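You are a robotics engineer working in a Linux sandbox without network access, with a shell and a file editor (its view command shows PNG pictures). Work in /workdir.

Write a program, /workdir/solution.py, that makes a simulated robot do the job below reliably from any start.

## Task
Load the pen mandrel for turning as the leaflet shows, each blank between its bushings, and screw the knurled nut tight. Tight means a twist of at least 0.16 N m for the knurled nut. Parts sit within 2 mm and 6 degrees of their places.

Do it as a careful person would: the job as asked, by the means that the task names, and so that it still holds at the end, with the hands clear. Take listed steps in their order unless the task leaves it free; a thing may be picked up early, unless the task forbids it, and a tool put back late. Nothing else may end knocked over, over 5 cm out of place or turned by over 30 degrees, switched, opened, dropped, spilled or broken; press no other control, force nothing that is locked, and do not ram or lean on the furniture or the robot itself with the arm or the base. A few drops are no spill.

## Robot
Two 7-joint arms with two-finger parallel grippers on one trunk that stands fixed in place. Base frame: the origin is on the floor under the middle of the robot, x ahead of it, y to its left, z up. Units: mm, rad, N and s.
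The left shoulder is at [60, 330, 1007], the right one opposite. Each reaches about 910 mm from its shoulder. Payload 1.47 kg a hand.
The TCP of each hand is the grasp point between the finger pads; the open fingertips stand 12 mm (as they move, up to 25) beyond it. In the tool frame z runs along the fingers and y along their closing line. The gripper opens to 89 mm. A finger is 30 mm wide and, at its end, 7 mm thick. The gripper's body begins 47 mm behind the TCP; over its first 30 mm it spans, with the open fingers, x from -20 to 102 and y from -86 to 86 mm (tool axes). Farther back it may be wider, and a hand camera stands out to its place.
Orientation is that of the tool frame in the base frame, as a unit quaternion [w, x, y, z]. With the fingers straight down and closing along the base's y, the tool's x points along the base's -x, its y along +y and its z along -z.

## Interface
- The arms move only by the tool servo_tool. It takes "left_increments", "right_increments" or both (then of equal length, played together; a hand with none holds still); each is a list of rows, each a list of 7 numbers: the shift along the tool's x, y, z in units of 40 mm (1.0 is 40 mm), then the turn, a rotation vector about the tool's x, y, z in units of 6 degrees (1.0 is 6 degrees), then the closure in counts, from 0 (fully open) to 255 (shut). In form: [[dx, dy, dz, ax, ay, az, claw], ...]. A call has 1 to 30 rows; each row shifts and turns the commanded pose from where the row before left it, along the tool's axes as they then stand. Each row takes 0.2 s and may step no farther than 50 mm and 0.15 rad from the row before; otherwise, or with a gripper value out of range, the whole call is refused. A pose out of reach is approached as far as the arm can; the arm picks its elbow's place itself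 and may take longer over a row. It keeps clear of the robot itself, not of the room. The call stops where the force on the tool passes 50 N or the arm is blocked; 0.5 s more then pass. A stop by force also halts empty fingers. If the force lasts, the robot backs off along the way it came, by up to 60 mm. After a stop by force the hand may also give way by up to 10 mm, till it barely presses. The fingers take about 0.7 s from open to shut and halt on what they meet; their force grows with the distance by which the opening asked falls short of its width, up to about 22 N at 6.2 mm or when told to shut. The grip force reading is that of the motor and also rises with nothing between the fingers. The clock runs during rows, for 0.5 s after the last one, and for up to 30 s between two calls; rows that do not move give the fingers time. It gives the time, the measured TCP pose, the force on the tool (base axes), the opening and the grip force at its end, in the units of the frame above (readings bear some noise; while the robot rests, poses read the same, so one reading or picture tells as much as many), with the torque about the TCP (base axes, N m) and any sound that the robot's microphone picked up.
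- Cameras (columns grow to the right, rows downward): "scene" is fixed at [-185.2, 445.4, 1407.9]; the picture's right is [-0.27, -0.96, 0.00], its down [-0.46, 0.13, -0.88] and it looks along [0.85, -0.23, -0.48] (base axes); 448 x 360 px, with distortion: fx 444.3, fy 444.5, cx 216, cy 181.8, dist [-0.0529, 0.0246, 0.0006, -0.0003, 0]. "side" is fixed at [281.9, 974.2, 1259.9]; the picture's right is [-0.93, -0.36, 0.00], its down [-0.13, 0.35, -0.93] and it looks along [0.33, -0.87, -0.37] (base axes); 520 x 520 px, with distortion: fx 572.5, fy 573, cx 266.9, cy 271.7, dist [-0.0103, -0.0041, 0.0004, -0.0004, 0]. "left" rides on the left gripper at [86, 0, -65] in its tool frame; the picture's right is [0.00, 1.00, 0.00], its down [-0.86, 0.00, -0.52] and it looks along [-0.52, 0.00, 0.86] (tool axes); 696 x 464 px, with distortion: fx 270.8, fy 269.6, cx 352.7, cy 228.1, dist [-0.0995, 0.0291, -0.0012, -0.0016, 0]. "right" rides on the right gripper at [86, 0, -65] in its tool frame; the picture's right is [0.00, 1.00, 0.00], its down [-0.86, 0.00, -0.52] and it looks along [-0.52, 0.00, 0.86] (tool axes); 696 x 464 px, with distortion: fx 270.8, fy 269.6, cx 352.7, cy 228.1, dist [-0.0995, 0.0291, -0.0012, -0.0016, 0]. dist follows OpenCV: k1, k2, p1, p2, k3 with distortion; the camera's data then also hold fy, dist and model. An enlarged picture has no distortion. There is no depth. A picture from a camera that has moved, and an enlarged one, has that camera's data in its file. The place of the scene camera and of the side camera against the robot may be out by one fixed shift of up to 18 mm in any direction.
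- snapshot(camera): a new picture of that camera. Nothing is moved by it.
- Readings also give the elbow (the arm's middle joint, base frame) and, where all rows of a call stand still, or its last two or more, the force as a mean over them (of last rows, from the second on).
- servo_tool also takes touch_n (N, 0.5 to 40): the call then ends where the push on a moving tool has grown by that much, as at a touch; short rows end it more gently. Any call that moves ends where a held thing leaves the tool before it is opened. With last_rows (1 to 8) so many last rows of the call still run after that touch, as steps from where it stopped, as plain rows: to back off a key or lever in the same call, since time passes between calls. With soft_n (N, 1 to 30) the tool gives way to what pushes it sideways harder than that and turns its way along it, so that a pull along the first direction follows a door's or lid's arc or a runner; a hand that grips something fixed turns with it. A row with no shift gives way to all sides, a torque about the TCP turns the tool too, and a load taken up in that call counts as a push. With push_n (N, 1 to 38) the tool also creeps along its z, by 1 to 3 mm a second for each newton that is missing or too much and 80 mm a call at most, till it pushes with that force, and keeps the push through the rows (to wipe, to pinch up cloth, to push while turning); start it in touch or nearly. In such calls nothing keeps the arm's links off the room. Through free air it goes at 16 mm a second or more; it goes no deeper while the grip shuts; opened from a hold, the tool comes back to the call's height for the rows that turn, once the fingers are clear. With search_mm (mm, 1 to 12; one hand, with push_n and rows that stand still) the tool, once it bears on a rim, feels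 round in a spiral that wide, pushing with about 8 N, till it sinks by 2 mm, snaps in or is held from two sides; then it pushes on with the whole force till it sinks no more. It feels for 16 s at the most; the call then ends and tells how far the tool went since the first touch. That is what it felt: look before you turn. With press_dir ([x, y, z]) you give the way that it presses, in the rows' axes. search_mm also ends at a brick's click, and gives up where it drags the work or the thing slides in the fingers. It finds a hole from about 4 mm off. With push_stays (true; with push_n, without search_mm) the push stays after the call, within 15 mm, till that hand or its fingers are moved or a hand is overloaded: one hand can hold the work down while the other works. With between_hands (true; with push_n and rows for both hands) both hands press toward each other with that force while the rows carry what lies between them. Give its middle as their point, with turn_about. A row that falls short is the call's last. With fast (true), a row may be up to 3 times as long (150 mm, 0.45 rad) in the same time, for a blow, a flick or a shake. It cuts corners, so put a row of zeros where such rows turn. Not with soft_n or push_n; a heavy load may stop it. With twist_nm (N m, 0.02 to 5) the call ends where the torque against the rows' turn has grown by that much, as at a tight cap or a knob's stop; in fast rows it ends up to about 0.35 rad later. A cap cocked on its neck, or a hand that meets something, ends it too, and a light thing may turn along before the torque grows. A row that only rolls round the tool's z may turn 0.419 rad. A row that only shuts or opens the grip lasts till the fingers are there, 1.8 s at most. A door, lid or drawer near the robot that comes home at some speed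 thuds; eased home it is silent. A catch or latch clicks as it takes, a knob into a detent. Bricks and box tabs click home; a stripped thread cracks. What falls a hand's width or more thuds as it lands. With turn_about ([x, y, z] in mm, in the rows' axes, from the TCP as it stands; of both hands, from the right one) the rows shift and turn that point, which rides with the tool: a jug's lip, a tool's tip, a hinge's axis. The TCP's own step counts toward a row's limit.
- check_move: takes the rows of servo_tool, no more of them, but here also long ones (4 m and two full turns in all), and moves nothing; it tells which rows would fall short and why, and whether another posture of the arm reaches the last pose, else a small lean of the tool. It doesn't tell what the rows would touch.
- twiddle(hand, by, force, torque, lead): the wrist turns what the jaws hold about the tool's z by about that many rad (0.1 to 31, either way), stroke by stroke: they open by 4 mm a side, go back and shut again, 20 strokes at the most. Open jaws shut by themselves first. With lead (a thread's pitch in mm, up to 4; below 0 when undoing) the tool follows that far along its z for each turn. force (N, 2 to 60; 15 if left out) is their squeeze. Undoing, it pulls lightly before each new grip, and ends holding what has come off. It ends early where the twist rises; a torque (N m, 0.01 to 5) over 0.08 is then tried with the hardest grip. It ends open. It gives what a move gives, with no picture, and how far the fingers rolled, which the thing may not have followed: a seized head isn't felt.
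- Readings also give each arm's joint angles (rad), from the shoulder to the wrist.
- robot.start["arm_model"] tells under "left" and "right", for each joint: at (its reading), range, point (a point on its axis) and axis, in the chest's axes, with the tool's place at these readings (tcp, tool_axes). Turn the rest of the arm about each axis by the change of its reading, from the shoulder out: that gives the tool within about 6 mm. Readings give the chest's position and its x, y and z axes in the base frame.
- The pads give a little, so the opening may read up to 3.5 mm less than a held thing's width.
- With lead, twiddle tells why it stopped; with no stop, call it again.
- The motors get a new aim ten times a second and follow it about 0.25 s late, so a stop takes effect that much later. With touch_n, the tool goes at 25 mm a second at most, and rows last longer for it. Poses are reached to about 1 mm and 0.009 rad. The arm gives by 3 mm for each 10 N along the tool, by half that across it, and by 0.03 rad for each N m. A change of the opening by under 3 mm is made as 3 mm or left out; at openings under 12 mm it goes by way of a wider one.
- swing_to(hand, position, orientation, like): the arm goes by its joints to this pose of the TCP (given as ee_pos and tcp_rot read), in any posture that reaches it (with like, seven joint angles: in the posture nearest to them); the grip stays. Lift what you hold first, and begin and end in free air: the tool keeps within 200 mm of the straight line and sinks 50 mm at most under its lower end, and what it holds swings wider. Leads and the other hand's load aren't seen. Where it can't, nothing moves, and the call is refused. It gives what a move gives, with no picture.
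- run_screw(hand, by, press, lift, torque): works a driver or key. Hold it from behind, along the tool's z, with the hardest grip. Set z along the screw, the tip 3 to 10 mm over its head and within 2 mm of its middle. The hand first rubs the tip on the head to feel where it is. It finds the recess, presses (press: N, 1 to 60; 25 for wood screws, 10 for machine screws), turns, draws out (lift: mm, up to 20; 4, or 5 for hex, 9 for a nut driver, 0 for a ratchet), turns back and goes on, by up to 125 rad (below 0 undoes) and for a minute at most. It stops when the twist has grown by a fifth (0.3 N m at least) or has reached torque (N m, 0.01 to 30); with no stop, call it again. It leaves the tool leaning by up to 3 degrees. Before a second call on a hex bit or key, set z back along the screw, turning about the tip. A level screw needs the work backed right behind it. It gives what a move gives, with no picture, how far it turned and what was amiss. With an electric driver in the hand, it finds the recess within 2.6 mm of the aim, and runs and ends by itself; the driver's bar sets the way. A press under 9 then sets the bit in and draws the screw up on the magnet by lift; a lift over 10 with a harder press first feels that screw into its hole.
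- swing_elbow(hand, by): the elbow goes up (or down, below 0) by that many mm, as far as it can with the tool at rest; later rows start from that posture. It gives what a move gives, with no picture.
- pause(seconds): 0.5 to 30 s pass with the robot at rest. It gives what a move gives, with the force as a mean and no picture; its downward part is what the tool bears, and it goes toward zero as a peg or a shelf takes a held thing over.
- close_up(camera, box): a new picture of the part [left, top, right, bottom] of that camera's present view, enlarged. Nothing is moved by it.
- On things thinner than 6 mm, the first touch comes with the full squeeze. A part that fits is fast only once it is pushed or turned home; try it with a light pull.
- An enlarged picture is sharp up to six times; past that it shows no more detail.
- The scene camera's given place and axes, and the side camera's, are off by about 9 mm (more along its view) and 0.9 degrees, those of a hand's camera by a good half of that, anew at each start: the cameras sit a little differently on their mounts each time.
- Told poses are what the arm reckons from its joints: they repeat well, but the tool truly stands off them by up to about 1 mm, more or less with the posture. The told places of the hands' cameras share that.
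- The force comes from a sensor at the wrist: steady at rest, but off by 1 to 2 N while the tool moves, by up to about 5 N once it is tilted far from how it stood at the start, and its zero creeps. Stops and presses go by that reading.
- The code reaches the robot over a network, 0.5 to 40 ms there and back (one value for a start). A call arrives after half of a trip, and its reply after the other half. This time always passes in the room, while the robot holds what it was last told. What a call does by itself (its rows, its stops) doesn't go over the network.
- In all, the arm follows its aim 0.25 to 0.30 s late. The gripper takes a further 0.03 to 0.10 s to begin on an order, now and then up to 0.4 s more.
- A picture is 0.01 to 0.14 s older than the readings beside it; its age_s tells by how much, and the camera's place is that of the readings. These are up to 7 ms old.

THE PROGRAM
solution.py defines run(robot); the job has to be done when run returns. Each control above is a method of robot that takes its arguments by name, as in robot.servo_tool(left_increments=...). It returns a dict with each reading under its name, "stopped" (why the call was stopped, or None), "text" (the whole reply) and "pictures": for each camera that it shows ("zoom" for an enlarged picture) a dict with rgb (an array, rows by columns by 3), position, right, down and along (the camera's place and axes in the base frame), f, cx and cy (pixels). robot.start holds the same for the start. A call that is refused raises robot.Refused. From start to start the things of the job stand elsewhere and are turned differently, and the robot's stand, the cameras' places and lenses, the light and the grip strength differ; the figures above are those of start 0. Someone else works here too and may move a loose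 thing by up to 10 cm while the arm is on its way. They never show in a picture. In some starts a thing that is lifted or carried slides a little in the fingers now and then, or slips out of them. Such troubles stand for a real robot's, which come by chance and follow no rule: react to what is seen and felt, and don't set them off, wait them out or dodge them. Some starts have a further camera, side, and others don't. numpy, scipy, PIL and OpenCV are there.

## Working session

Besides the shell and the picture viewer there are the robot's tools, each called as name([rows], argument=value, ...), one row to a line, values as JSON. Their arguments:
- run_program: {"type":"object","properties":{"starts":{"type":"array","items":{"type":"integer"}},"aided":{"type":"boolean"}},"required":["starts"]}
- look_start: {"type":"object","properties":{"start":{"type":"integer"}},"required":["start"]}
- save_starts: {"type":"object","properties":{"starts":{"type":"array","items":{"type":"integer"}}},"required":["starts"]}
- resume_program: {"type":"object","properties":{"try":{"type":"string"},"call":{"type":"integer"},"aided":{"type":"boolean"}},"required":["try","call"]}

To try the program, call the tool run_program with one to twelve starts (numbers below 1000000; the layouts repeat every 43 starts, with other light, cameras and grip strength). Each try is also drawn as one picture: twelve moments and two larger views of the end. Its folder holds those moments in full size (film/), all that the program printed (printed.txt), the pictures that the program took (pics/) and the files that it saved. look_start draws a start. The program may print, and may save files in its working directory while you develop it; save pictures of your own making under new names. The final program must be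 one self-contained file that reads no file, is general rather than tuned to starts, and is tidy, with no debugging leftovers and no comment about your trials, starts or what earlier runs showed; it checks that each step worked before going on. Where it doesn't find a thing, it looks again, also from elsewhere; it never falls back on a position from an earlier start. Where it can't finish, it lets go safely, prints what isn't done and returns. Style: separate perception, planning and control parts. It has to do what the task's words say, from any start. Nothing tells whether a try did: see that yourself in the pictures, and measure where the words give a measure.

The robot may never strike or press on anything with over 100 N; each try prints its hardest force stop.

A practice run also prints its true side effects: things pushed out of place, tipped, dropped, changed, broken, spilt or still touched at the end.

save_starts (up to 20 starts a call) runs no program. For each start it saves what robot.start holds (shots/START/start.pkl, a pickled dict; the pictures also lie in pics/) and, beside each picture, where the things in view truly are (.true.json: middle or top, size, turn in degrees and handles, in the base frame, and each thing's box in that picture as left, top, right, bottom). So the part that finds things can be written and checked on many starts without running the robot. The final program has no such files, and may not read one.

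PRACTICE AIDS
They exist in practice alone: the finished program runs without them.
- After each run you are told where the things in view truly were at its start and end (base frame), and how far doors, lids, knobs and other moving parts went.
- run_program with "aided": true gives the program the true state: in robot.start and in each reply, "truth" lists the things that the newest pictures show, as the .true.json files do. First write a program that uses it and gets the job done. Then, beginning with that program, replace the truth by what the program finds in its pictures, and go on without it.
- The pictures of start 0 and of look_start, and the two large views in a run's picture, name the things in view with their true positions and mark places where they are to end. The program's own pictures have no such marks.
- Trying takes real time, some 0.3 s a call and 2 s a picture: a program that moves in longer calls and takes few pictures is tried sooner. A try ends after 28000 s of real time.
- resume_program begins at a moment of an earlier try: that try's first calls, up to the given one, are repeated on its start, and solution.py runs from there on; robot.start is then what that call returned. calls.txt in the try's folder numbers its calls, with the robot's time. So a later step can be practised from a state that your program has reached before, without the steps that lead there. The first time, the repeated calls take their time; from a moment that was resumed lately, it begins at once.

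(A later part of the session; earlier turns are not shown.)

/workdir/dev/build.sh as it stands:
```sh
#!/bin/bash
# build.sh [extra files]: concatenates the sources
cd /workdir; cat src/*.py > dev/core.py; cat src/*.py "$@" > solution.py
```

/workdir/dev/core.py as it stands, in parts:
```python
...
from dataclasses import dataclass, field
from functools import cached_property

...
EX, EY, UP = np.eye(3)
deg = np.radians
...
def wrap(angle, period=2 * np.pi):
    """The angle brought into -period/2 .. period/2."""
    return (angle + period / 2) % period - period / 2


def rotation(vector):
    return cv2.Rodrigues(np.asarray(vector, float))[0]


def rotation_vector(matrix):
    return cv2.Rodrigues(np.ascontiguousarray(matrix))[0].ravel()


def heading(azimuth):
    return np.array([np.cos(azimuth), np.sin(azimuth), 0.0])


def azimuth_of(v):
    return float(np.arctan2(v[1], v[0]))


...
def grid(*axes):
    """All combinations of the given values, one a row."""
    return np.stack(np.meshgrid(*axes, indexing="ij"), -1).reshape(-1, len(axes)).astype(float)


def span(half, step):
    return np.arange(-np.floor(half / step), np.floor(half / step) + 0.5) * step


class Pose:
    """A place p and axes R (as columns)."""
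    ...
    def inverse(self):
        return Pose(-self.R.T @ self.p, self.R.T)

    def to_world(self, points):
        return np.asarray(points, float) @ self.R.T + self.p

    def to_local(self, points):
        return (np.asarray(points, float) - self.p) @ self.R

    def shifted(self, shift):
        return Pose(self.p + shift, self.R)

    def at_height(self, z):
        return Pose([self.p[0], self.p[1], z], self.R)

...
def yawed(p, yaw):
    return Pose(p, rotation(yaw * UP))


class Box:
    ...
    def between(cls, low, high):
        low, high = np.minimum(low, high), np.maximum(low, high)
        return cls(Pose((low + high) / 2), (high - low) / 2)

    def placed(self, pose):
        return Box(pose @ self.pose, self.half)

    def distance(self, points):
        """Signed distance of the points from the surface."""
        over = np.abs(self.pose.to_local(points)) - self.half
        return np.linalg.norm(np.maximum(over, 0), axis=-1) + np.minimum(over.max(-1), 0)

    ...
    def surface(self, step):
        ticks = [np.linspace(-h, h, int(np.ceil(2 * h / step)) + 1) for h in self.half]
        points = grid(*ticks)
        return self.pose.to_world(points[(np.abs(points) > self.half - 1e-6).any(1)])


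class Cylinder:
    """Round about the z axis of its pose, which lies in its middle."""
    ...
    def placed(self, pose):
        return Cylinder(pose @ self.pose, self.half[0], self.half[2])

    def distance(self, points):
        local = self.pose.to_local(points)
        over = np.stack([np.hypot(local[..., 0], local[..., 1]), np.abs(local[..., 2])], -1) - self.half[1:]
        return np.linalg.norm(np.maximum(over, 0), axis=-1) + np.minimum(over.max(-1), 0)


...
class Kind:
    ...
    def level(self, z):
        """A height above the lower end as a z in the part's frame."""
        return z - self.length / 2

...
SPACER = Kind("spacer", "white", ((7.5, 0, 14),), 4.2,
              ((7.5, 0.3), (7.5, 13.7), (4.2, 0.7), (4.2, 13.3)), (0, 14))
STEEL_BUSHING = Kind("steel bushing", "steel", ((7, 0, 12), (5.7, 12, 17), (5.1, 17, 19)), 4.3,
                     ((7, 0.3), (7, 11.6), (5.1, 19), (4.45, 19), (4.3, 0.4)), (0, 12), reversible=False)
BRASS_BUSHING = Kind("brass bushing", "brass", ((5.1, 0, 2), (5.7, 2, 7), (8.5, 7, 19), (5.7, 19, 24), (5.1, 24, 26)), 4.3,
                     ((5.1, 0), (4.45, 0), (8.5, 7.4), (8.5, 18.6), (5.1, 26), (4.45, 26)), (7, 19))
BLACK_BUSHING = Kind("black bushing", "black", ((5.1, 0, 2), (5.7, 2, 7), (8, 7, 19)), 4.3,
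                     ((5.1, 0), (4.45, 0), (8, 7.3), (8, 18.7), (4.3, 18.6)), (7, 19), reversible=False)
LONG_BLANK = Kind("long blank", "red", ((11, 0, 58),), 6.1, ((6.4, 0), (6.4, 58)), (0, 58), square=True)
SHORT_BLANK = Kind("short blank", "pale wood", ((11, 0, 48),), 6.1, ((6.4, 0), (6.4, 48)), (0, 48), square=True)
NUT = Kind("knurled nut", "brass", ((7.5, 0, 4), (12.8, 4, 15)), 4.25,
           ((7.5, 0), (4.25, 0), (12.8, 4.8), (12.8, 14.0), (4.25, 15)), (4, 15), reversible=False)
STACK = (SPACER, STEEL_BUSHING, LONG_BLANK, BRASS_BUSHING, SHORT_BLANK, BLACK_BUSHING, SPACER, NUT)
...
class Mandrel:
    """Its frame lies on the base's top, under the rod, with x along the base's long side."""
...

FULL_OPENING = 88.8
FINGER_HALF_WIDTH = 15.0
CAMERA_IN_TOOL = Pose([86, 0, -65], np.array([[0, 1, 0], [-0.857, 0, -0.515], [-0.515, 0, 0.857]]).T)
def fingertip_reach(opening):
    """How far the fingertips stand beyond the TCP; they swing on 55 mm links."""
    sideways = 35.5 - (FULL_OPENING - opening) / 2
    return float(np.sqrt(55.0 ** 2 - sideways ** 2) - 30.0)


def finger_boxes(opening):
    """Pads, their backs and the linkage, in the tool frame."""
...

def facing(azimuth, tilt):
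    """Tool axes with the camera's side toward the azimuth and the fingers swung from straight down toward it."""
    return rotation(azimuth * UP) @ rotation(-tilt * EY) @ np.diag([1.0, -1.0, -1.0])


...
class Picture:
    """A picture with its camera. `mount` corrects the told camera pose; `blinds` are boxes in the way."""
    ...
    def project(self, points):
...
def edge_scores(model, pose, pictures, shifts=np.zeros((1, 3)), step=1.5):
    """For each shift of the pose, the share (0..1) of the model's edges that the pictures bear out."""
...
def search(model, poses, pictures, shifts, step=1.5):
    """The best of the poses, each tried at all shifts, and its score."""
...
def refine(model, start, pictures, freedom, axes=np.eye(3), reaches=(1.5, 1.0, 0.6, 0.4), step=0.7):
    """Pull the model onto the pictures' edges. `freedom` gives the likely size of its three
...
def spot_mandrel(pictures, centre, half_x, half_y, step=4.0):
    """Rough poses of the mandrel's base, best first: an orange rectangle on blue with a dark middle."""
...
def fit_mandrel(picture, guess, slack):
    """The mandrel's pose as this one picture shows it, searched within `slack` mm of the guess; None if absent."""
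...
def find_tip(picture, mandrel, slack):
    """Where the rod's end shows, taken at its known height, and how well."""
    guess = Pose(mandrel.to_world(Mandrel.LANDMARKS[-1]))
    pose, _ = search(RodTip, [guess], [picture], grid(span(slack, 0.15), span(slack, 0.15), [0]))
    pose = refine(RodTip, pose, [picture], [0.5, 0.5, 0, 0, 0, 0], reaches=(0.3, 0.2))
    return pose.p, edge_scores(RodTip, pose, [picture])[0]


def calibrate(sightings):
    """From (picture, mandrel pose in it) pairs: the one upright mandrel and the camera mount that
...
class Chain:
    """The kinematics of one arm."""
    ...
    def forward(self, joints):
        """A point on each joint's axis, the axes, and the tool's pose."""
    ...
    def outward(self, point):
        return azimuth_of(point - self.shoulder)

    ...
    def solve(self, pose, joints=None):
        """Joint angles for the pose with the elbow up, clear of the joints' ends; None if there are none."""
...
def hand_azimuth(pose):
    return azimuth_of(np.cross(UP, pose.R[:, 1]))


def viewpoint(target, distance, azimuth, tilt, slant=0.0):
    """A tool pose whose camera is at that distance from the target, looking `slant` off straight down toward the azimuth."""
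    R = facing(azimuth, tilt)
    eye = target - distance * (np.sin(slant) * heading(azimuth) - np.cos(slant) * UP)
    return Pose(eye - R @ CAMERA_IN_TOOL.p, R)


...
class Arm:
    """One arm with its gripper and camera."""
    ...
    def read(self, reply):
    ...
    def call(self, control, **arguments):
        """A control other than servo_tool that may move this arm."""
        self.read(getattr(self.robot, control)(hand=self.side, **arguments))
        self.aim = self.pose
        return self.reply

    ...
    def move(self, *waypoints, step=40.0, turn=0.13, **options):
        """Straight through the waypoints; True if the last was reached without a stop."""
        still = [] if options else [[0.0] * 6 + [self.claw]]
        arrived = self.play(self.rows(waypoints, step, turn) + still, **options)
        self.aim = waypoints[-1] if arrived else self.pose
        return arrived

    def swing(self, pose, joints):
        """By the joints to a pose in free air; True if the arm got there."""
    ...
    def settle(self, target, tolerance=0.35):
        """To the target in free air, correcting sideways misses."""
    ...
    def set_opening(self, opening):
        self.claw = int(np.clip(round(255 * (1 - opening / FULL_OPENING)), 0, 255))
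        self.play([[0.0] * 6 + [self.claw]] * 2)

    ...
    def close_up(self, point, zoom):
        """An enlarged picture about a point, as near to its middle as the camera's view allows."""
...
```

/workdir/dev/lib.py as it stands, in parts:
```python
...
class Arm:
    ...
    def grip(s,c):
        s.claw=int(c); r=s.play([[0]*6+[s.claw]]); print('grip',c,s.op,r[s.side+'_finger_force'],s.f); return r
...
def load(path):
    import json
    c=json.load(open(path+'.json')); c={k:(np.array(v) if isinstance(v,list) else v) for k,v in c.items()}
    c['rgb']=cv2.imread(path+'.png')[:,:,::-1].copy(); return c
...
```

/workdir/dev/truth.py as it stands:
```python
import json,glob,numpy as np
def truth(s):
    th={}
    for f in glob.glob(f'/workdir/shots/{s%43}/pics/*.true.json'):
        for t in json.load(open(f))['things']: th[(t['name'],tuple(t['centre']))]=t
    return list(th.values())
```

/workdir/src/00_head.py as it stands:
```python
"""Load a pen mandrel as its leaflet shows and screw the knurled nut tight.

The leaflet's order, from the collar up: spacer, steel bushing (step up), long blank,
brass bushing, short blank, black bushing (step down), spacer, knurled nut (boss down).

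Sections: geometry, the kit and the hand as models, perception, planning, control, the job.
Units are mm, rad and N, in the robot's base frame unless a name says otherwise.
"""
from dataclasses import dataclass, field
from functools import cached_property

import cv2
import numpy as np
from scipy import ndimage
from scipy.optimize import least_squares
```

```bash
cd /workdir && python3 - <<'E'
import re
p='src/20_models.py'
s=open(p).read()
s=s.replace('''FULL_OPENING = 88.8
''','''@dataclass(eq=False)
class Part:
    kind: Kind
    pose: Pose

    @property
    def axis(self):
        return self.pose.R[:, 2]

    def solid(self):
        return self.kind.solid().placed(self.pose)


def upright_cylinder(foot, radius, height):
    return Cylinder(Pose(foot + height / 2 * UP), radius, height / 2)


@dataclass
class Scene:
    """What is known of the bench."""
    mandrel: Pose
    fixtures: list = field(default_factory=list)    # boards, tray and leaflet
    parts: list = field(default_factory=list)       # the loose parts
    loaded: int = 0                                 # how many parts of STACK are on the rod

    @property
    def bench(self):
        return self.mandrel.p[2] - Mandrel.BASE_THICKNESS

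    @property
    def tip(self):
        return self.mandrel.to_world(Mandrel.LANDMARKS[-1])

    def seat(self, index):
        """The pose of STACK[index] on the loaded mandrel."""
        kind = STACK[index]
        below = Mandrel.COLLAR[1] + sum(other.band[1] - other.band[0] for other in STACK[:index])
        return self.mandrel.shifted((below - kind.level(0 if kind is NUT else kind.band[0])) * UP)

    def solids(self, without=None):
        foot, thickness = self.mandrel.p, Mandrel.BASE_THICKNESS
        solids = [Box(Pose([foot[0], foot[1], self.bench - 100]), [1500, 1500, 100]),
                  Box(self.mandrel.shifted(-thickness / 2 * UP), [*Mandrel.BASE, thickness / 2])]
        solids += [upright_cylinder(foot, *size) for size in (Mandrel.FLANGE, Mandrel.COLLAR, (Mandrel.ROD_RADIUS, Mandrel.TIP[1]))]
        solids += [Part(STACK[index], self.seat(index)).solid() for index in range(self.loaded)]
        solids += [solid for fixture in self.fixtures for solid in fixture.solids()]
        return solids + [part.solid() for part in self.parts if part is not without]


FULL_OPENING = 88.8
''')
s=s.replace('''def facing(azimuth, tilt):''','''HAND_BOXES = (Box.between([-24, -55, -77], [24, 55, -47]), Box.between([-40, -55, -160], [40, 55, -77]),
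              Box.between([-60, -18, -123], [-34, 18, -85]))
CAMERA_BOXES = (Box(Pose([96, 0, -84], rotation(deg(-28) * EY)), [14, 12, 13]),
                Box(Pose([60, 0, -109], rotation(deg(-33) * EY)), [30, 10, 6]))


def facing(azimuth, tilt):''')
open(p,'w').write(s)
p='src/00_head.py'
s=open(p).read()
s=s.replace('import cached_property','import cached_property, lru_cache')
open(p,'w').write(s)
E
cat > src/42_grips.py <<'E'


# ======================================================================================
# Planning: clearances and grips
# ======================================================================================

LEAST_CLEARANCE = 1.2
GOOD_CLEARANCE = 5.0
RELEASE_PLAY = 8.0      # how much wider than a part the fingers open to let go of it


@lru_cache(maxsize=None)
def hand_spheres(opening):
    """The hand as points in the tool frame and the room that each needs."""
    pads, backs = finger_boxes(opening)[0::4], [box for k, box in enumerate(finger_boxes(opening)) if k % 4]
    groups = [(pads, 3.5, 0.0), (backs, 5.0, 1.0), (CAMERA_BOXES, 5.0, 2.0), (HAND_BOXES, 8.0, 5.0)]
    points = [np.vstack([box.surface(step) for box in boxes]) for boxes, step, _ in groups]
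    return np.vstack(points), np.concatenate([np.full(len(p), room) for p, (_, _, room) in zip(points, groups)])


def clearance(points, radii, solids):
    return min((float((solid.distance(points) - radii).min()) for solid in solids), default=np.inf)


def hand_clearance(pose, opening, solids):
    points, radii = hand_spheres(round(opening))
    return clearance(pose.to_world(points), radii, solids)


def arm_clearance(chain, joints, solids):
    """Of the wrist and the forearm, taken as chains of spheres."""
    points, _, tool = chain.forward(joints)
    flange = tool.to_world(np.linspace([0, 0, -185], [0, 0, -275], 4))
    wrist, forearm = np.linspace(flange[2], points[5], 3), np.linspace(points[5], points[3], 9)
    return clearance(np.vstack([flange, wrist, forearm]), np.r_[[55] * 4, [72] * 12], solids)


@dataclass(frozen=True)
class Grip:
    """How the fingers hold an upright part: their tilt, and how far ahead of its axis and
    above the lower end of its band their lowest corner stands."""
    kind: Kind
    tilt: float
    ahead: float
    up: float

    def tool(self, part_pose, spin):
        """The tool's pose with the camera's side turned by `spin` about the part's axis."""
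        R = facing(spin, self.tilt)
        corner = self.ahead * heading(spin) + (self.kind.level(self.kind.band[0]) + self.up) * UP
        return part_pose @ Pose(corner - R @ [-FINGER_HALF_WIDTH, 0, fingertip_reach(self.width)], R)

    @property
    def width(self):
        return 2 * self.kind.radius

    @cached_property
    def contact(self):
        """The length of band that lies between the pads even if the aim is a little off."""
        heights = np.arange(self.kind.band[0], self.kind.band[1], 0.5) + 0.25
        points = np.stack([grid([miss], [0], self.kind.level(heights)) for miss in (-1.2, 1.2)])
        local, tip = self.tool(Pose([0, 0, 0]), 0.0).to_local(points), fingertip_reach(self.width)
        return 0.5 * ((np.abs(local[..., 0]) < FINGER_HALF_WIDTH) & (np.abs(local[..., 2] - tip + 19) < 19)).sum(1).min()

    @cached_property
    def cost(self):
        wanted, foot = (18.0, 16.0) if self.kind.square else (9.0, 2.5)
        off_centre = abs(self.ahead + FINGER_HALF_WIDTH) if self.tilt < deg(10) else 0.0
        return 0.8 * max(0.0, wanted - self.contact) + 0.1 * abs(self.up - foot) + 0.02 * abs(self.ahead) + 0.1 * off_centre


@lru_cache(maxsize=None)
def grips(kind, tilt):
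    """The sound grips at that tilt, best first."""
    ups = np.arange(-4.0, 40.0, 4.0) if kind.square else np.r_[-24:0:2.0, 0.5:8:1.0]
    every = (Grip(kind, tilt, ahead, up) for ahead, up in grid(np.arange(-18.0, 11.0, 1.5), ups))
    return sorted((grip for grip in every if grip.contact >= (12 if kind.square else 5)), key=lambda grip: grip.cost)


@dataclass
class Stance:
    """A tool pose at a part, and the way down to it from above."""
    grip: Grip
    part_pose: Pose
    tool: Pose
    opening: float
    cost: float
    overhead: Pose = None
    joints: np.ndarray = None   # those of the overhead pose

    @property
    def hold(self):
        """The part's pose in the tool frame."""
        return self.tool.inverse() @ self.part_pose


class Planner:
    """Finds how to take a part and where to bring it, for one arm and the scene as it is known."""
    THREADING_TILTS = deg([45, 50, 56, 62, 70, 80, 90])
    SLIDES = (0, 3, 6, 10, 15, 20, 30, 45, 60)     # heights over its seat from which a part may be let slide

    def __init__(self, chain, scene):
        self.chain, self.scene = chain, scene

    def travel_height(self, kind=None):
        return self.scene.tip[2] + (120 if kind and kind.square else 95)

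    def reach(self, stance, solids):
        """Adds the way down to the stance; False if the arm cannot follow it."""
        overhead = stance.tool.at_height(self.travel_height(stance.grip.kind))
        top = self.chain.solve(overhead)
        joints = None if top is None else self.chain.solve(stance.tool, top)
        if joints is None or np.abs(joints - top).max() > 1.3 or arm_clearance(self.chain, joints, solids) < 5:
            return False
        stance.overhead, stance.joints = overhead, top
        return True

    def awkwardness(self, tool):
        return 0.6 * abs(wrap(hand_azimuth(tool) - self.chain.outward(tool.p)))

    def takings(self, part, tilts):
        """Stances in which the hand fits round the part, best first."""
        solids, kind, stances = self.scene.solids(without=part), part.kind, []
        near = [solid for solid in solids if solid.distance(part.pose.p) < 60]
        poses = [part.pose] + [part.pose @ Pose([0, 0, 0], rotation(np.pi * EX))] * kind.reversible
        for pose in poses:
            for spin in self.spins(kind, pose):
                for tilt in tilts:
                    R = pose.R @ facing(spin, tilt)
                    if R[2, 2] < -0.4 and abs(R[2, 1]) < 0.35 and R[2, 0] > -0.55:
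                        stances += self.fitting_stances(kind, pose, spin, tilt, near, solids)
        return sorted(stances, key=lambda stance: stance.cost)

    @staticmethod
    def spins(kind, pose):
        if kind.square:
            return deg([0, 90, 180, 270])
        if abs(pose.R[2, 2]) > 0.95:
            return deg(np.arange(0, 360, 15))
        return azimuth_of(pose.R[2]) + np.pi + deg([0, -15, 15, 180])

    def fitting_stances(self, kind, pose, spin, tilt, near, solids):
        stances, options = [], grips(kind, tilt)
        if not options:
            return []
        tools = [grip.tool(pose, spin) for grip in options]
        for play in (16.0, 11.0, 7.0):
            opening = options[0].width + play
            pads = np.vstack([box.surface(5.0) for box in finger_boxes(opening)[0::4]])
            points = (pads @ tools[0].R.T) + np.array([tool.p for tool in tools])[:, None]
            room = np.min([solid.distance(points).min(1) for solid in near], axis=0)
            costs = np.where(room > LEAST_CLEARANCE, [grip.cost for grip in options] + 1.5 * np.maximum(0, 2.5 - room), np.inf)
            best = costs.argmin()
            if np.isfinite(costs[best]):
                room = hand_clearance(tools[best].shifted(2.5 * UP), opening, solids)
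                if room > LEAST_CLEARANCE:
                    cost = costs[best] + 0.25 * (16 - play) + 1.2 * max(0, GOOD_CLEARANCE - room) + self.awkwardness(tools[best])
                    stances.append(Stance(options[best], pose, tools[best], opening, cost))
                    if room > GOOD_CLEARANCE - 1:
                        break
        return stances

    def threading(self, grip, part):
        """The best stance in which to let go of the part on the rod; None if there is none."""
        solids, seat, stances = self.scene.solids(without=part), self.scene.seat(self.scene.loaded), []
        opening = grip.width + RELEASE_PLAY
        for spin in deg([0, 90, 180, 270] if grip.kind.square else np.arange(0, 360, 30)):
            tool = grip.tool(seat, spin)
            if self.awkwardness(tool) > 0.6 * deg(125):
                continue
            for slide in self.SLIDES:
                lifted = tool.shifted(slide * UP)
                if hand_clearance(lifted, grip.width, solids) > LEAST_CLEARANCE < hand_clearance(lifted, opening, solids):
                    stances.append(Stance(grip, seat.shifted(slide * UP), lifted, opening, 0.12 * slide + self.awkwardness(tool)))
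                    break
        return next((stance for stance in sorted(stances, key=lambda s: s.cost) if self.reach(stance, solids)), None)

    def best_pair(self, part, tilts, placing):
        """The cheapest (taking, placing) stances that share a grip; None if there are none."""
        solids, placing, best = self.scene.solids(without=part), lru_cache(maxsize=None)(placing), (np.inf, None)
        for taking in self.takings(part, tilts):
            if taking.cost >= best[0]:
                break
            goal = placing(taking.grip, part)
            if goal and taking.cost + goal.cost < best[0] and self.reach(taking, solids):
                best = (taking.cost + goal.cost, (taking, goal))
        return best[1]
E
cat > dev/t_plan.py <<'E'
import sys,pickle,time; sys.path.insert(0,'/workdir/dev')
from core import *
from truth import truth
np.set_printoptions(suppress=True,precision=1,linewidth=150)
NAMES={'spacer':SPACER,'steel bushing':STEEL_BUSHING,'long pen blank':LONG_BLANK,'brass bushing':BRASS_BUSHING,'short pen blank':SHORT_BLANK,'black bushing':BLACK_BUSHING,'knurled nut':NUT}
for s in map(int,sys.argv[1:]):
    st=pickle.load(open(f'/workdir/shots/{s}/start.pkl','rb'))
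    g=spot_mandrel([Picture(p) for p in st['pictures'].values()],(650,0),450,750)[0]
    side='left' if g.p[1]>0 else 'right'
    ch=Chain(st['arm_model'][side],st['chest position'],st['chest axes'])
    sc=Scene(g.at_height(750))
    for t in truth(s):
        if t['name'] in NAMES: sc.parts.append(Part(NAMES[t['name']],Pose(t['centre'],rotation(deg(t['yaw'])*UP)@rotation(deg(t['tilt']%180)*EY))))
    pl=Planner(ch,sc)
    for i,k in enumerate(STACK):
        t0=time.time(); sc.loaded=i
        part=[p for p in sc.parts if p.kind is k][0]
        r=pl.best_pair(part,(0.0,) if k is NUT else tuple(pl.THREADING_TILTS),pl.threading)
        if r is None: print(s,k.name,'NONE')
        else:
            a,b=r; print(s,f'{k.name:14} tilt {np.degrees(a.grip.tilt):.0f} ahead {a.grip.ahead} up {a.grip.up} contact {a.grip.contact} open {a.opening} az {np.degrees(hand_azimuth(a.tool)):.0f} cost {a.cost:.1f} | az {np.degrees(hand_azimuth(b.tool)):.0f} slide {b.part_pose.p[2]-sc.seat(i).p[2]:.0f} cost {b.cost:.1f}  t {time.time()-t0:.1f}')
        sc.parts.remove(part)
E
dev/build.sh && python3 dev/t_plan.py 10 25 3
```

```text
10 spacer         tilt 62 ahead 0.0 up 4.5 contact 7.0 open 22.0 az 35 cost 7.8 | az 37 slide 0 cost 0.4  t 11.4
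10 steel bushing  tilt 62 ahead 1.5 up 1.5 contact 9.0 open 30.0 az -66 cost 0.9 | az 37 slide 0 cost 0.4  t 3.6
10 long blank     tilt 50 ahead 0.0 up 16.0 contact 36.5 open 38.0 az -79 cost 0.7 | az 37 slide 0 cost 0.4  t 0.7
10 brass bushing  tilt 45 ahead 0.0 up 1.5 contact 9.5 open 33.0 az 9 cost 0.1 | az -22 slide 0 cost 0.2  t 3.6
10 short blank    tilt 45 ahead 0.0 up 16.0 contact 31.0 open 38.0 az 36 cost 0.5 | az 37 slide 0 cost 0.4  t 0.4
10 black bushing  tilt 45 ahead 0.0 up 1.5 contact 9.5 open 32.0 az -6 cost 0.2 | az 7 slide 0 cost 0.1  t 4.5
10 spacer         tilt 45 ahead 0.0 up 2.5 contact 10.5 open 31.0 az -48 cost 0.5 | az 7 slide 0 cost 0.1  t 3.5
10 knurled nut    tilt 0 ahead -15.0 up 1.5 contact 9.5 open 41.6 az -21 cost 0.7 | az 7 slide 0 cost 0.1  t 0.7
25 spacer         tilt 56 ahead 0.0 up 2.5 contact 9.5 open 31.0 az 20 cost 0.0 | az 30 slide 0 cost 0.2  t 2.5
25 steel bushing  tilt 62 ahead 1.5 up 1.5 contact 9.0 open 30.0 az -10 cost 0.5 | az 30 slide 0 cost 0.2  t 3.1
25 long blank     tilt 45 ahead 0.0 up 16.0 contact 40.0 open 38.0 az -10 cost 0.0 | az -0 slide 3 cost 0.4  t 0.5
25 brass bushing  tilt 45 ahead 0.0 up 1.5 contact 9.5 open 33.0 az 20 cost 0.2 | az -0 slide 0 cost 0.1  t 2.3
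25 short blank    tilt 45 ahead 0.0 up 16.0 contact 31.0 open 38.0 az -55 cost 0.4 | az -0 slide 0 cost 0.1  t 0.3
25 black bushing  tilt 45 ahead 0.0 up 1.5 contact 9.5 open 32.0 az 20 cost 0.1 | az -0 slide 0 cost 0.1  t 2.5
25 spacer         tilt 45 ahead 0.0 up 2.5 contact 10.5 open 31.0 az 3 cost 0.0 | az -0 slide 0 cost 0.1  t 3.7
25 knurled nut    tilt 0 ahead -15.0 up 1.5 contact 9.5 open 41.6 az 20 cost 0.4 | az -0 slide 0 cost 0.1  t 0.6
3 spacer         tilt 62 ahead 0.0 up 2.5 contact 9.0 open 31.0 az 35 cost 0.4 | az -45 slide 0 cost 0.5  t 8.8
3 steel bushing  tilt 56 ahead 0.0 up 0.5 contact 9.5 open 30.0 az -46 cost 0.8 | az 15 slide 3 cost 0.5  t 3.3
3 long blank     tilt 80 ahead 0.0 up 16.0 contact 23.5 open 38.0 az 101 cost 1.2 | az -45 slide 0 cost 0.5  t 0.3
3 brass bushing  tilt 45 ahead 0.0 up 1.5 contact 9.5 open 33.0 az -1 cost 0.2 | az -15 slide 0 cost 0.1  t 3.4
3 short blank    tilt 45 ahead 0.0 up 16.0 contact 31.0 open 38.0 az -24 cost 0.1 | az -45 slide 0 cost 0.5  t 0.2
3 black bushing  tilt 45 ahead 0.0 up 1.5 contact 9.5 open 32.0 az -1 cost 0.1 | az -15 slide 0 cost 0.1  t 3.8
3 spacer         tilt 45 ahead 0.0 up 2.5 contact 10.5 open 31.0 az -49 cost 0.5 | az -15 slide 0 cost 0.1  t 2.0
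3 knurled nut    tilt 0 ahead -15.0 up 1.5 contact 9.5 open 41.6 az -16 cost 0.6 | az -15 slide 0 cost 0.1  t 0.6
```

```bash
cd /workdir && cat > dev/e6.py <<'E'

import pickle
np.set_printoptions(suppress=True,precision=2,linewidth=170)
NAMES={'spacer':SPACER,'steel bushing':STEEL_BUSHING,'long pen blank':LONG_BLANK,'brass bushing':BRASS_BUSHING,'short pen blank':SHORT_BLANK,'black bushing':BLACK_BUSHING,'knurled nut':NUT}
DUMP=[]
def go(arm,goal,q=None):
    q=arm.chain.solve(goal) if q is None else q
    ok=q is not None and arm.swing(goal,q)
    if not ok: print('travel failed',q, arm.reply['text'][:300])
    return ok
def log(arm,what):
    print(f"{arm.reply['t']:6.1f} {what:14} p {arm.pose.p} aim {arm.aim.p-arm.pose.p} F {arm.force} T {arm.torque} open {arm.opening} stop {arm.reply['stopped']}")
def side(robot,point,half=40):
    if 'side' not in robot.start['pictures']: return
    px=Picture(robot.start['pictures']['side']).project(point)
    robot.close_up(camera='side',box=[float(px[0]-half),float(px[1]-half),float(px[0]+half),float(px[1]+half)])
def keep(tag,arm,pic,**k):
    DUMP.append(dict(tag=tag,shot=pic.shot,p=arm.pose.p,R=arm.pose.R,opening=arm.opening,mount=arm.mount,**k)); pickle.dump(DUMP,open('dump.pkl','wb'))
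def run(robot):
    guess=spot_mandrel([Picture(p) for p in robot.start['pictures'].values()],(650,0),450,750)[0]
    arm=Arm(robot,'left' if guess.p[1]>0 else 'right')
    idle=Arm(robot,'right' if guess.p[1]>0 else 'left')
    sg=np.sign(idle.chain.shoulder[1])
    go(idle,Pose([300,sg*380,1170],facing(0,0)))
    out=arm.chain.outward(guess.p)
    seen=[]
    for i,(az,tilt,slant) in enumerate([(0,20,-5),(60,40,5),(0,50,8),(-60,40,5),(-60,0,-10),(60,0,-10)]):
        go(arm,viewpoint(guess.p,400,out+deg(az),deg(tilt),deg(slant)))
        pic=arm.close_up(guess.p+50*UP,3)
        m=fit_mandrel(pic,guess,20 if i==0 else 10)
        if m is not None: seen.append((pic,m)); guess=yawed(m.p,m.yaw)
    M,arm.mount,mis=calibrate(seen); print('cal',M.p,np.degrees(M.yaw),arm.mount,mis)
    sc=Scene(M)
    for t in robot.start['truth']:
        if t['name'] in NAMES and not any(np.linalg.norm(p.pose.p-t['centre'])<3 for p in sc.parts):
            sc.parts.append(Part(NAMES[t['name']],Pose(t['centre'],rotation(deg(t['yaw'])*UP)@rotation(deg(t['tilt']%180)*EY))))
    class B:
        def solids(self): return [Box(yawed([M.p[0],M.p[1],0],0),[1,1,1])]+[upright_cylinder(np.r_[p.pose.p[:2],730],22,15) for p in orig if p.pose.p[2]-p.kind.length/2>740]
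    orig=list(sc.parts); sc.fixtures=[B()]
    pl=Planner(arm.chain,sc)
    for i,k in enumerate(STACK):
        part=[p for p in sc.parts if p.kind is k][0]
        print('=====',k.name,part.pose.p)
        a,b=pl.best_pair(part,(0.0,) if k is NUT else tuple(pl.THREADING_TILTS),pl.threading)
        print(f'tilt {np.degrees(a.grip.tilt):.0f} ahead {a.grip.ahead} up {a.grip.up} contact {a.grip.contact} open {a.opening} az {np.degrees(hand_azimuth(a.tool)):.0f} cost {a.cost:.1f} | az {np.degrees(hand_azimuth(b.tool)):.0f} slide {b.part_pose.p[2]-sc.seat(i).p[2]:.0f} cost {b.cost:.1f}')
        go(arm,a.overhead,a.joints)
        arm.claw=int(round(255*(1-a.opening/FULL_OPENING)))
        arm.move(a.tool.shifted((k.length+25)*UP)); log(arm,'above')
        pic=arm.close_up(part.pose.p,4); keep('look',arm,pic,kind=k.name,pp=part.pose.p,pR=part.pose.R)
        pose,score=search(k,[a.part_pose],[pic],grid(span(3,.3),span(3,.3),[0]))
        pose=refine(k,pose,[pic],[1,1,0.5,0,0,0.05*k.square]); print('seen',pose.p-a.part_pose.p,score,edge_scores(k,pose,[pic]))
        tool=pose@a.hold.inverse()
        arm.settle(tool.shifted((k.length+5)*UP)); log(arm,'settled')
        arm.move(tool,step=6,touch_n=5); log(arm,'down')
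        arm.set_opening(a.grip.width+4); arm.set_opening(0); log(arm,'shut')
        hold=arm.pose.inverse()@pose
        side(robot,pose.p)
        arm.move(arm.aim.shifted(20*UP),step=5); log(arm,'lifted')
        arm.move(a.overhead); log(arm,'overhead')
        go(arm,b.overhead,b.joints)
        R=b.tool.R; back=-heading(hand_azimuth(b.tool))
        def over(h,hold,tip,R): # tool pose with the part's lower end h above the tip
            return Pose(tip+h*UP-R@hold.to_world([0,0,-k.length/2]),R)
        arm.move(over(10,hold,sc.tip,R).shifted(back*(k.radius+14))); log(arm,'hover')
        pic=arm.close_up((sc.tip+(arm.pose@hold).p)/2,3.5); keep('hover',arm,pic,kind=k.name,hp=hold.p,hR=hold.R,tip=sc.tip)
        g=arm.pose@hold; ax=facing(hand_azimuth(arm.pose),0)
        pose,score=search(k,[g],[pic],grid(span(3,.3),span(2,.3),[0])@ax.T)
        pose=refine(k,pose,[pic],[1,1,0.7,0.02,0.06,0.02*k.square],axes=ax)
        tip,ts=find_tip(pic,M,2.5)
        print('held',ax.T@(pose.p-g.p),np.degrees(ax.T@rotation_vector(pose.R@g.R.T)),score,edge_scores(k,pose,[pic]),'tip',tip-sc.tip,ts)
        hold=arm.pose.inverse()@pose
        arm.settle(over(4,hold,tip,R)); log(arm,'centred')
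        pic=arm.close_up(tip,5); keep('centred',arm,pic,kind=k.name)
        if k is NUT:
            arm.move(over(-8,hold,tip,R),step=2,touch_n=3); log(arm,'nut down'); print('depth',tip[2]-(arm.pose@hold).p[2]+k.length/2)
            side(robot,tip)
            for n in range(4):
                r=arm.call('twiddle',by=31,lead=1.25,torque=0.24); log(arm,'twiddle'); print(r['text']); print({kk:v for kk,v in r.items() if kk not in('text','pictures','truth')})
                side(robot,tip)
            arm.set_opening(45); arm.move(arm.aim.shifted(100*UP)); break
        ok=arm.move(over(-8,hold,tip,R),step=3,touch_n=5); log(arm,'entered')
        side(robot,tip)
        seat=sc.seat(i); h=seat.p[2]-k.length/2-tip[2]
        if ok:
            arm.move(over(h+12,hold,tip,R),step=15,soft_n=3); log(arm,'lowered')
            arm.move(arm.aim.shifted(-22*UP),step=2,touch_n=5); log(arm,'seated'); print('height over seat',(arm.pose@hold).p[2]-seat.p[2])
        arm.set_opening(b.opening); log(arm,'released')
        side(robot,seat.p)
        sc.parts.remove(part); sc.loaded+=1
        arm.move(arm.aim.shifted(3*UP+back*35),step=15); log(arm,'backed')
        pic=arm.close_up(seat.p,3); keep('placed',arm,pic,kind=k.name)
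        arm.move(arm.aim.at_height(b.overhead.p[2])); log(arm,'up')
E
dev/build.sh dev/e6.py
```

```text
(no output)
```

run_program(starts=[25], aided=true)

```text
start 25: the program ran to its end; ended at 288 s after 230 calls; force stops 1, the hardest at 50 N; side effects: none; picture: runs/012_start25/film.png
truly, at the start (base frame, mm): spacer middle [754.0, -26.0, 737.0], turned -70.0 degrees; steel bushing middle [592.0, -34.0, 754.0], turned -100.0 degrees; long pen blank middle [689.0, -427.0, 774.0], turned -100.0 degrees; brass bushing middle [566.0, -81.0, 758.0], turned -160.0 degrees; short pen blank middle [663.0, -497.0, 769.0], turned 125.0 degrees; black bushing middle [575.0, -133.0, 754.0], turned -100.0 degrees; spacer middle [612.0, -302.0, 737.0], turned 18.0 degrees; knurled nut middle [626.0, -142.0, 752.0], turned -100.0 degrees
truly, at the end (base frame, mm): spacer middle [688.0, -250.0, 771.0], turned -47.0 degrees; steel bushing middle [688.0, -250.0, 787.0], turned -48.0 degrees; long pen blank middle [689.0, -427.0, 774.0], turned -100.0 degrees; brass bushing middle [688.0, -249.0, 810.0], turned -165.0 degrees; short pen blank middle [609.0, -371.0, 741.0], turned 49.0 degrees; black bushing middle [688.0, -250.0, 832.0], turned -117.0 degrees; spacer middle [628.0, -233.0, 737.0], turned 19.0 degrees; knurled nut middle [624.0, -143.0, 757.0], turned -86.0 degrees; mandrel leaflet middle [939.0, -295.0, 863.0], turned -109.0 degrees; bushing board middle [609.0, -88.0, 743.0], turned -99.0 degrees; blank stand middle [683.0, -456.0, 743.0], turned -100.0 degrees
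ning': 0.0, 'right_finger_force': 23.2, 'right_joint angles': [0.131, 0.572, -0.007, 1.257, 0.0, 1.309, 0.122], 'right_elbow': [261.1, -303.9, 1224.9], 'chest position': [-0.1, 0.1, 1007.1], 'chest axes': [[1.0, 0.0, 0.0], [0.0, 1.0, 0.0], [0.0, 0.0, 1.0]], 'hardest press of base, trunk or arm so far': '45 N', 'stops so far': '7, the hardest at 50 N', 'fingers rolled': 0.0, 'strokes': 0}
 285.6 twiddle        p [ 685.8 -251.4  966. ] aim [0. 0. 0.] F [-0.16  0.22  0.31] T [-0.04 -0.05  0.  ] open 0.0 stop the jaws are shut, and hold nothing
t: 285.6
left_ee_pos: [300.1, 379.7, 1169.8]
left_tcp_rot: [0.001, 1.0, 0.0, -0.002]
left_ft_force: [-0.1, -0.1, -0.3]
left_mean force: [0.08, -0.25, -0.43]
left_torque: [0.02, -0.02, 0.0]
left_opening: 88.8
left_finger_force: 0.1
left_joint angles: [-0.213, -0.695, 0.003, 2.042, 0.003, 1.796, -0.208]
left_elbow: [-84.1, 298.9, 1266.0]
right_ee_pos: [685.8, -251.4, 966.0]
right_tcp_rot: [0.002, 1.0, 0.001, 0.003]
right_ft_force: [-0.3, 0.3, 0.2]
right_mean force: [-0.16, 0.22, 0.31]
right_torque: [-0.04, -0.05, 0.0]
right_opening: 0.0
right_finger_force: 22.5
right_joint angles: [0.131, 0.572, -0.007, 1.257, 0.0, 1.309, 0.122]
right_elbow: [261.1, -303.9, 1224.9]
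chest position: [-0.1, 0.1, 1007.1]
chest axes: [[1.0, 0.0, 0.0], [0.0, 1.0, 0.0], [0.0, 0.0, 1.0]]
hardest press of base, trunk or arm so far: 45 N
stops so far: 7, the hardest at 50 N
fingers rolled: 0.0
strokes: 0
stopped: the jaws are shut, and hold nothing
{'stopped': 'the jaws are shut, and hold nothing', 't': 285.6, 'left_ee_pos': [300.1, 379.7, 1169.8], 'left_tcp_rot': [0.001, 1.0, 0.0, -0.002], 'left_ft_force': [-0.1, -0.1, -0.3], 'left_mean force': [0.08, -0.25, -0.43], 'left_torque': [0.02, -0.02, 0.0], 'left_opening': 88.8, 'left_finger_force': 0.1, 'left_joint angles': [-0.213, -0.695, 0.003, 2.042, 0.003, 1.796, -0.208], 'left_elbow': [-84.1, 298.9, 1266.0], 'right_ee_pos': [685.8, -251.4, 966.0], 'right_tcp_rot': [0.002, 1.0, 0.001, 0.003], 'right_ft_force': [-0.3, 0.3, 0.2], 'right_mean force': [-0.16, 0.22, 0.31], 'right_torque': [-0.04, -0.05, 0.0], 'right_opening': 0.0, 'right_finger_force': 22.5, 'right_joint angles': [0.131, 0.572, -0.007, 1.257, 0.0, 1.309, 0.122], 'right_elbow': [261.1, -303.9, 1224.9], 'chest position': [-0.1, 0.1, 1007.1], 'chest axes': [[1.0, 0.0, 0.0], [0.0, 1.0, 0.0], [0.0, 0.0, 1.0]], 'hardest press of base, trunk or arm so far': '45 N', 'stops so far': '7, the hardest at 50 N', 'fingers rolled': 0.0, 'strokes': 0}
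```

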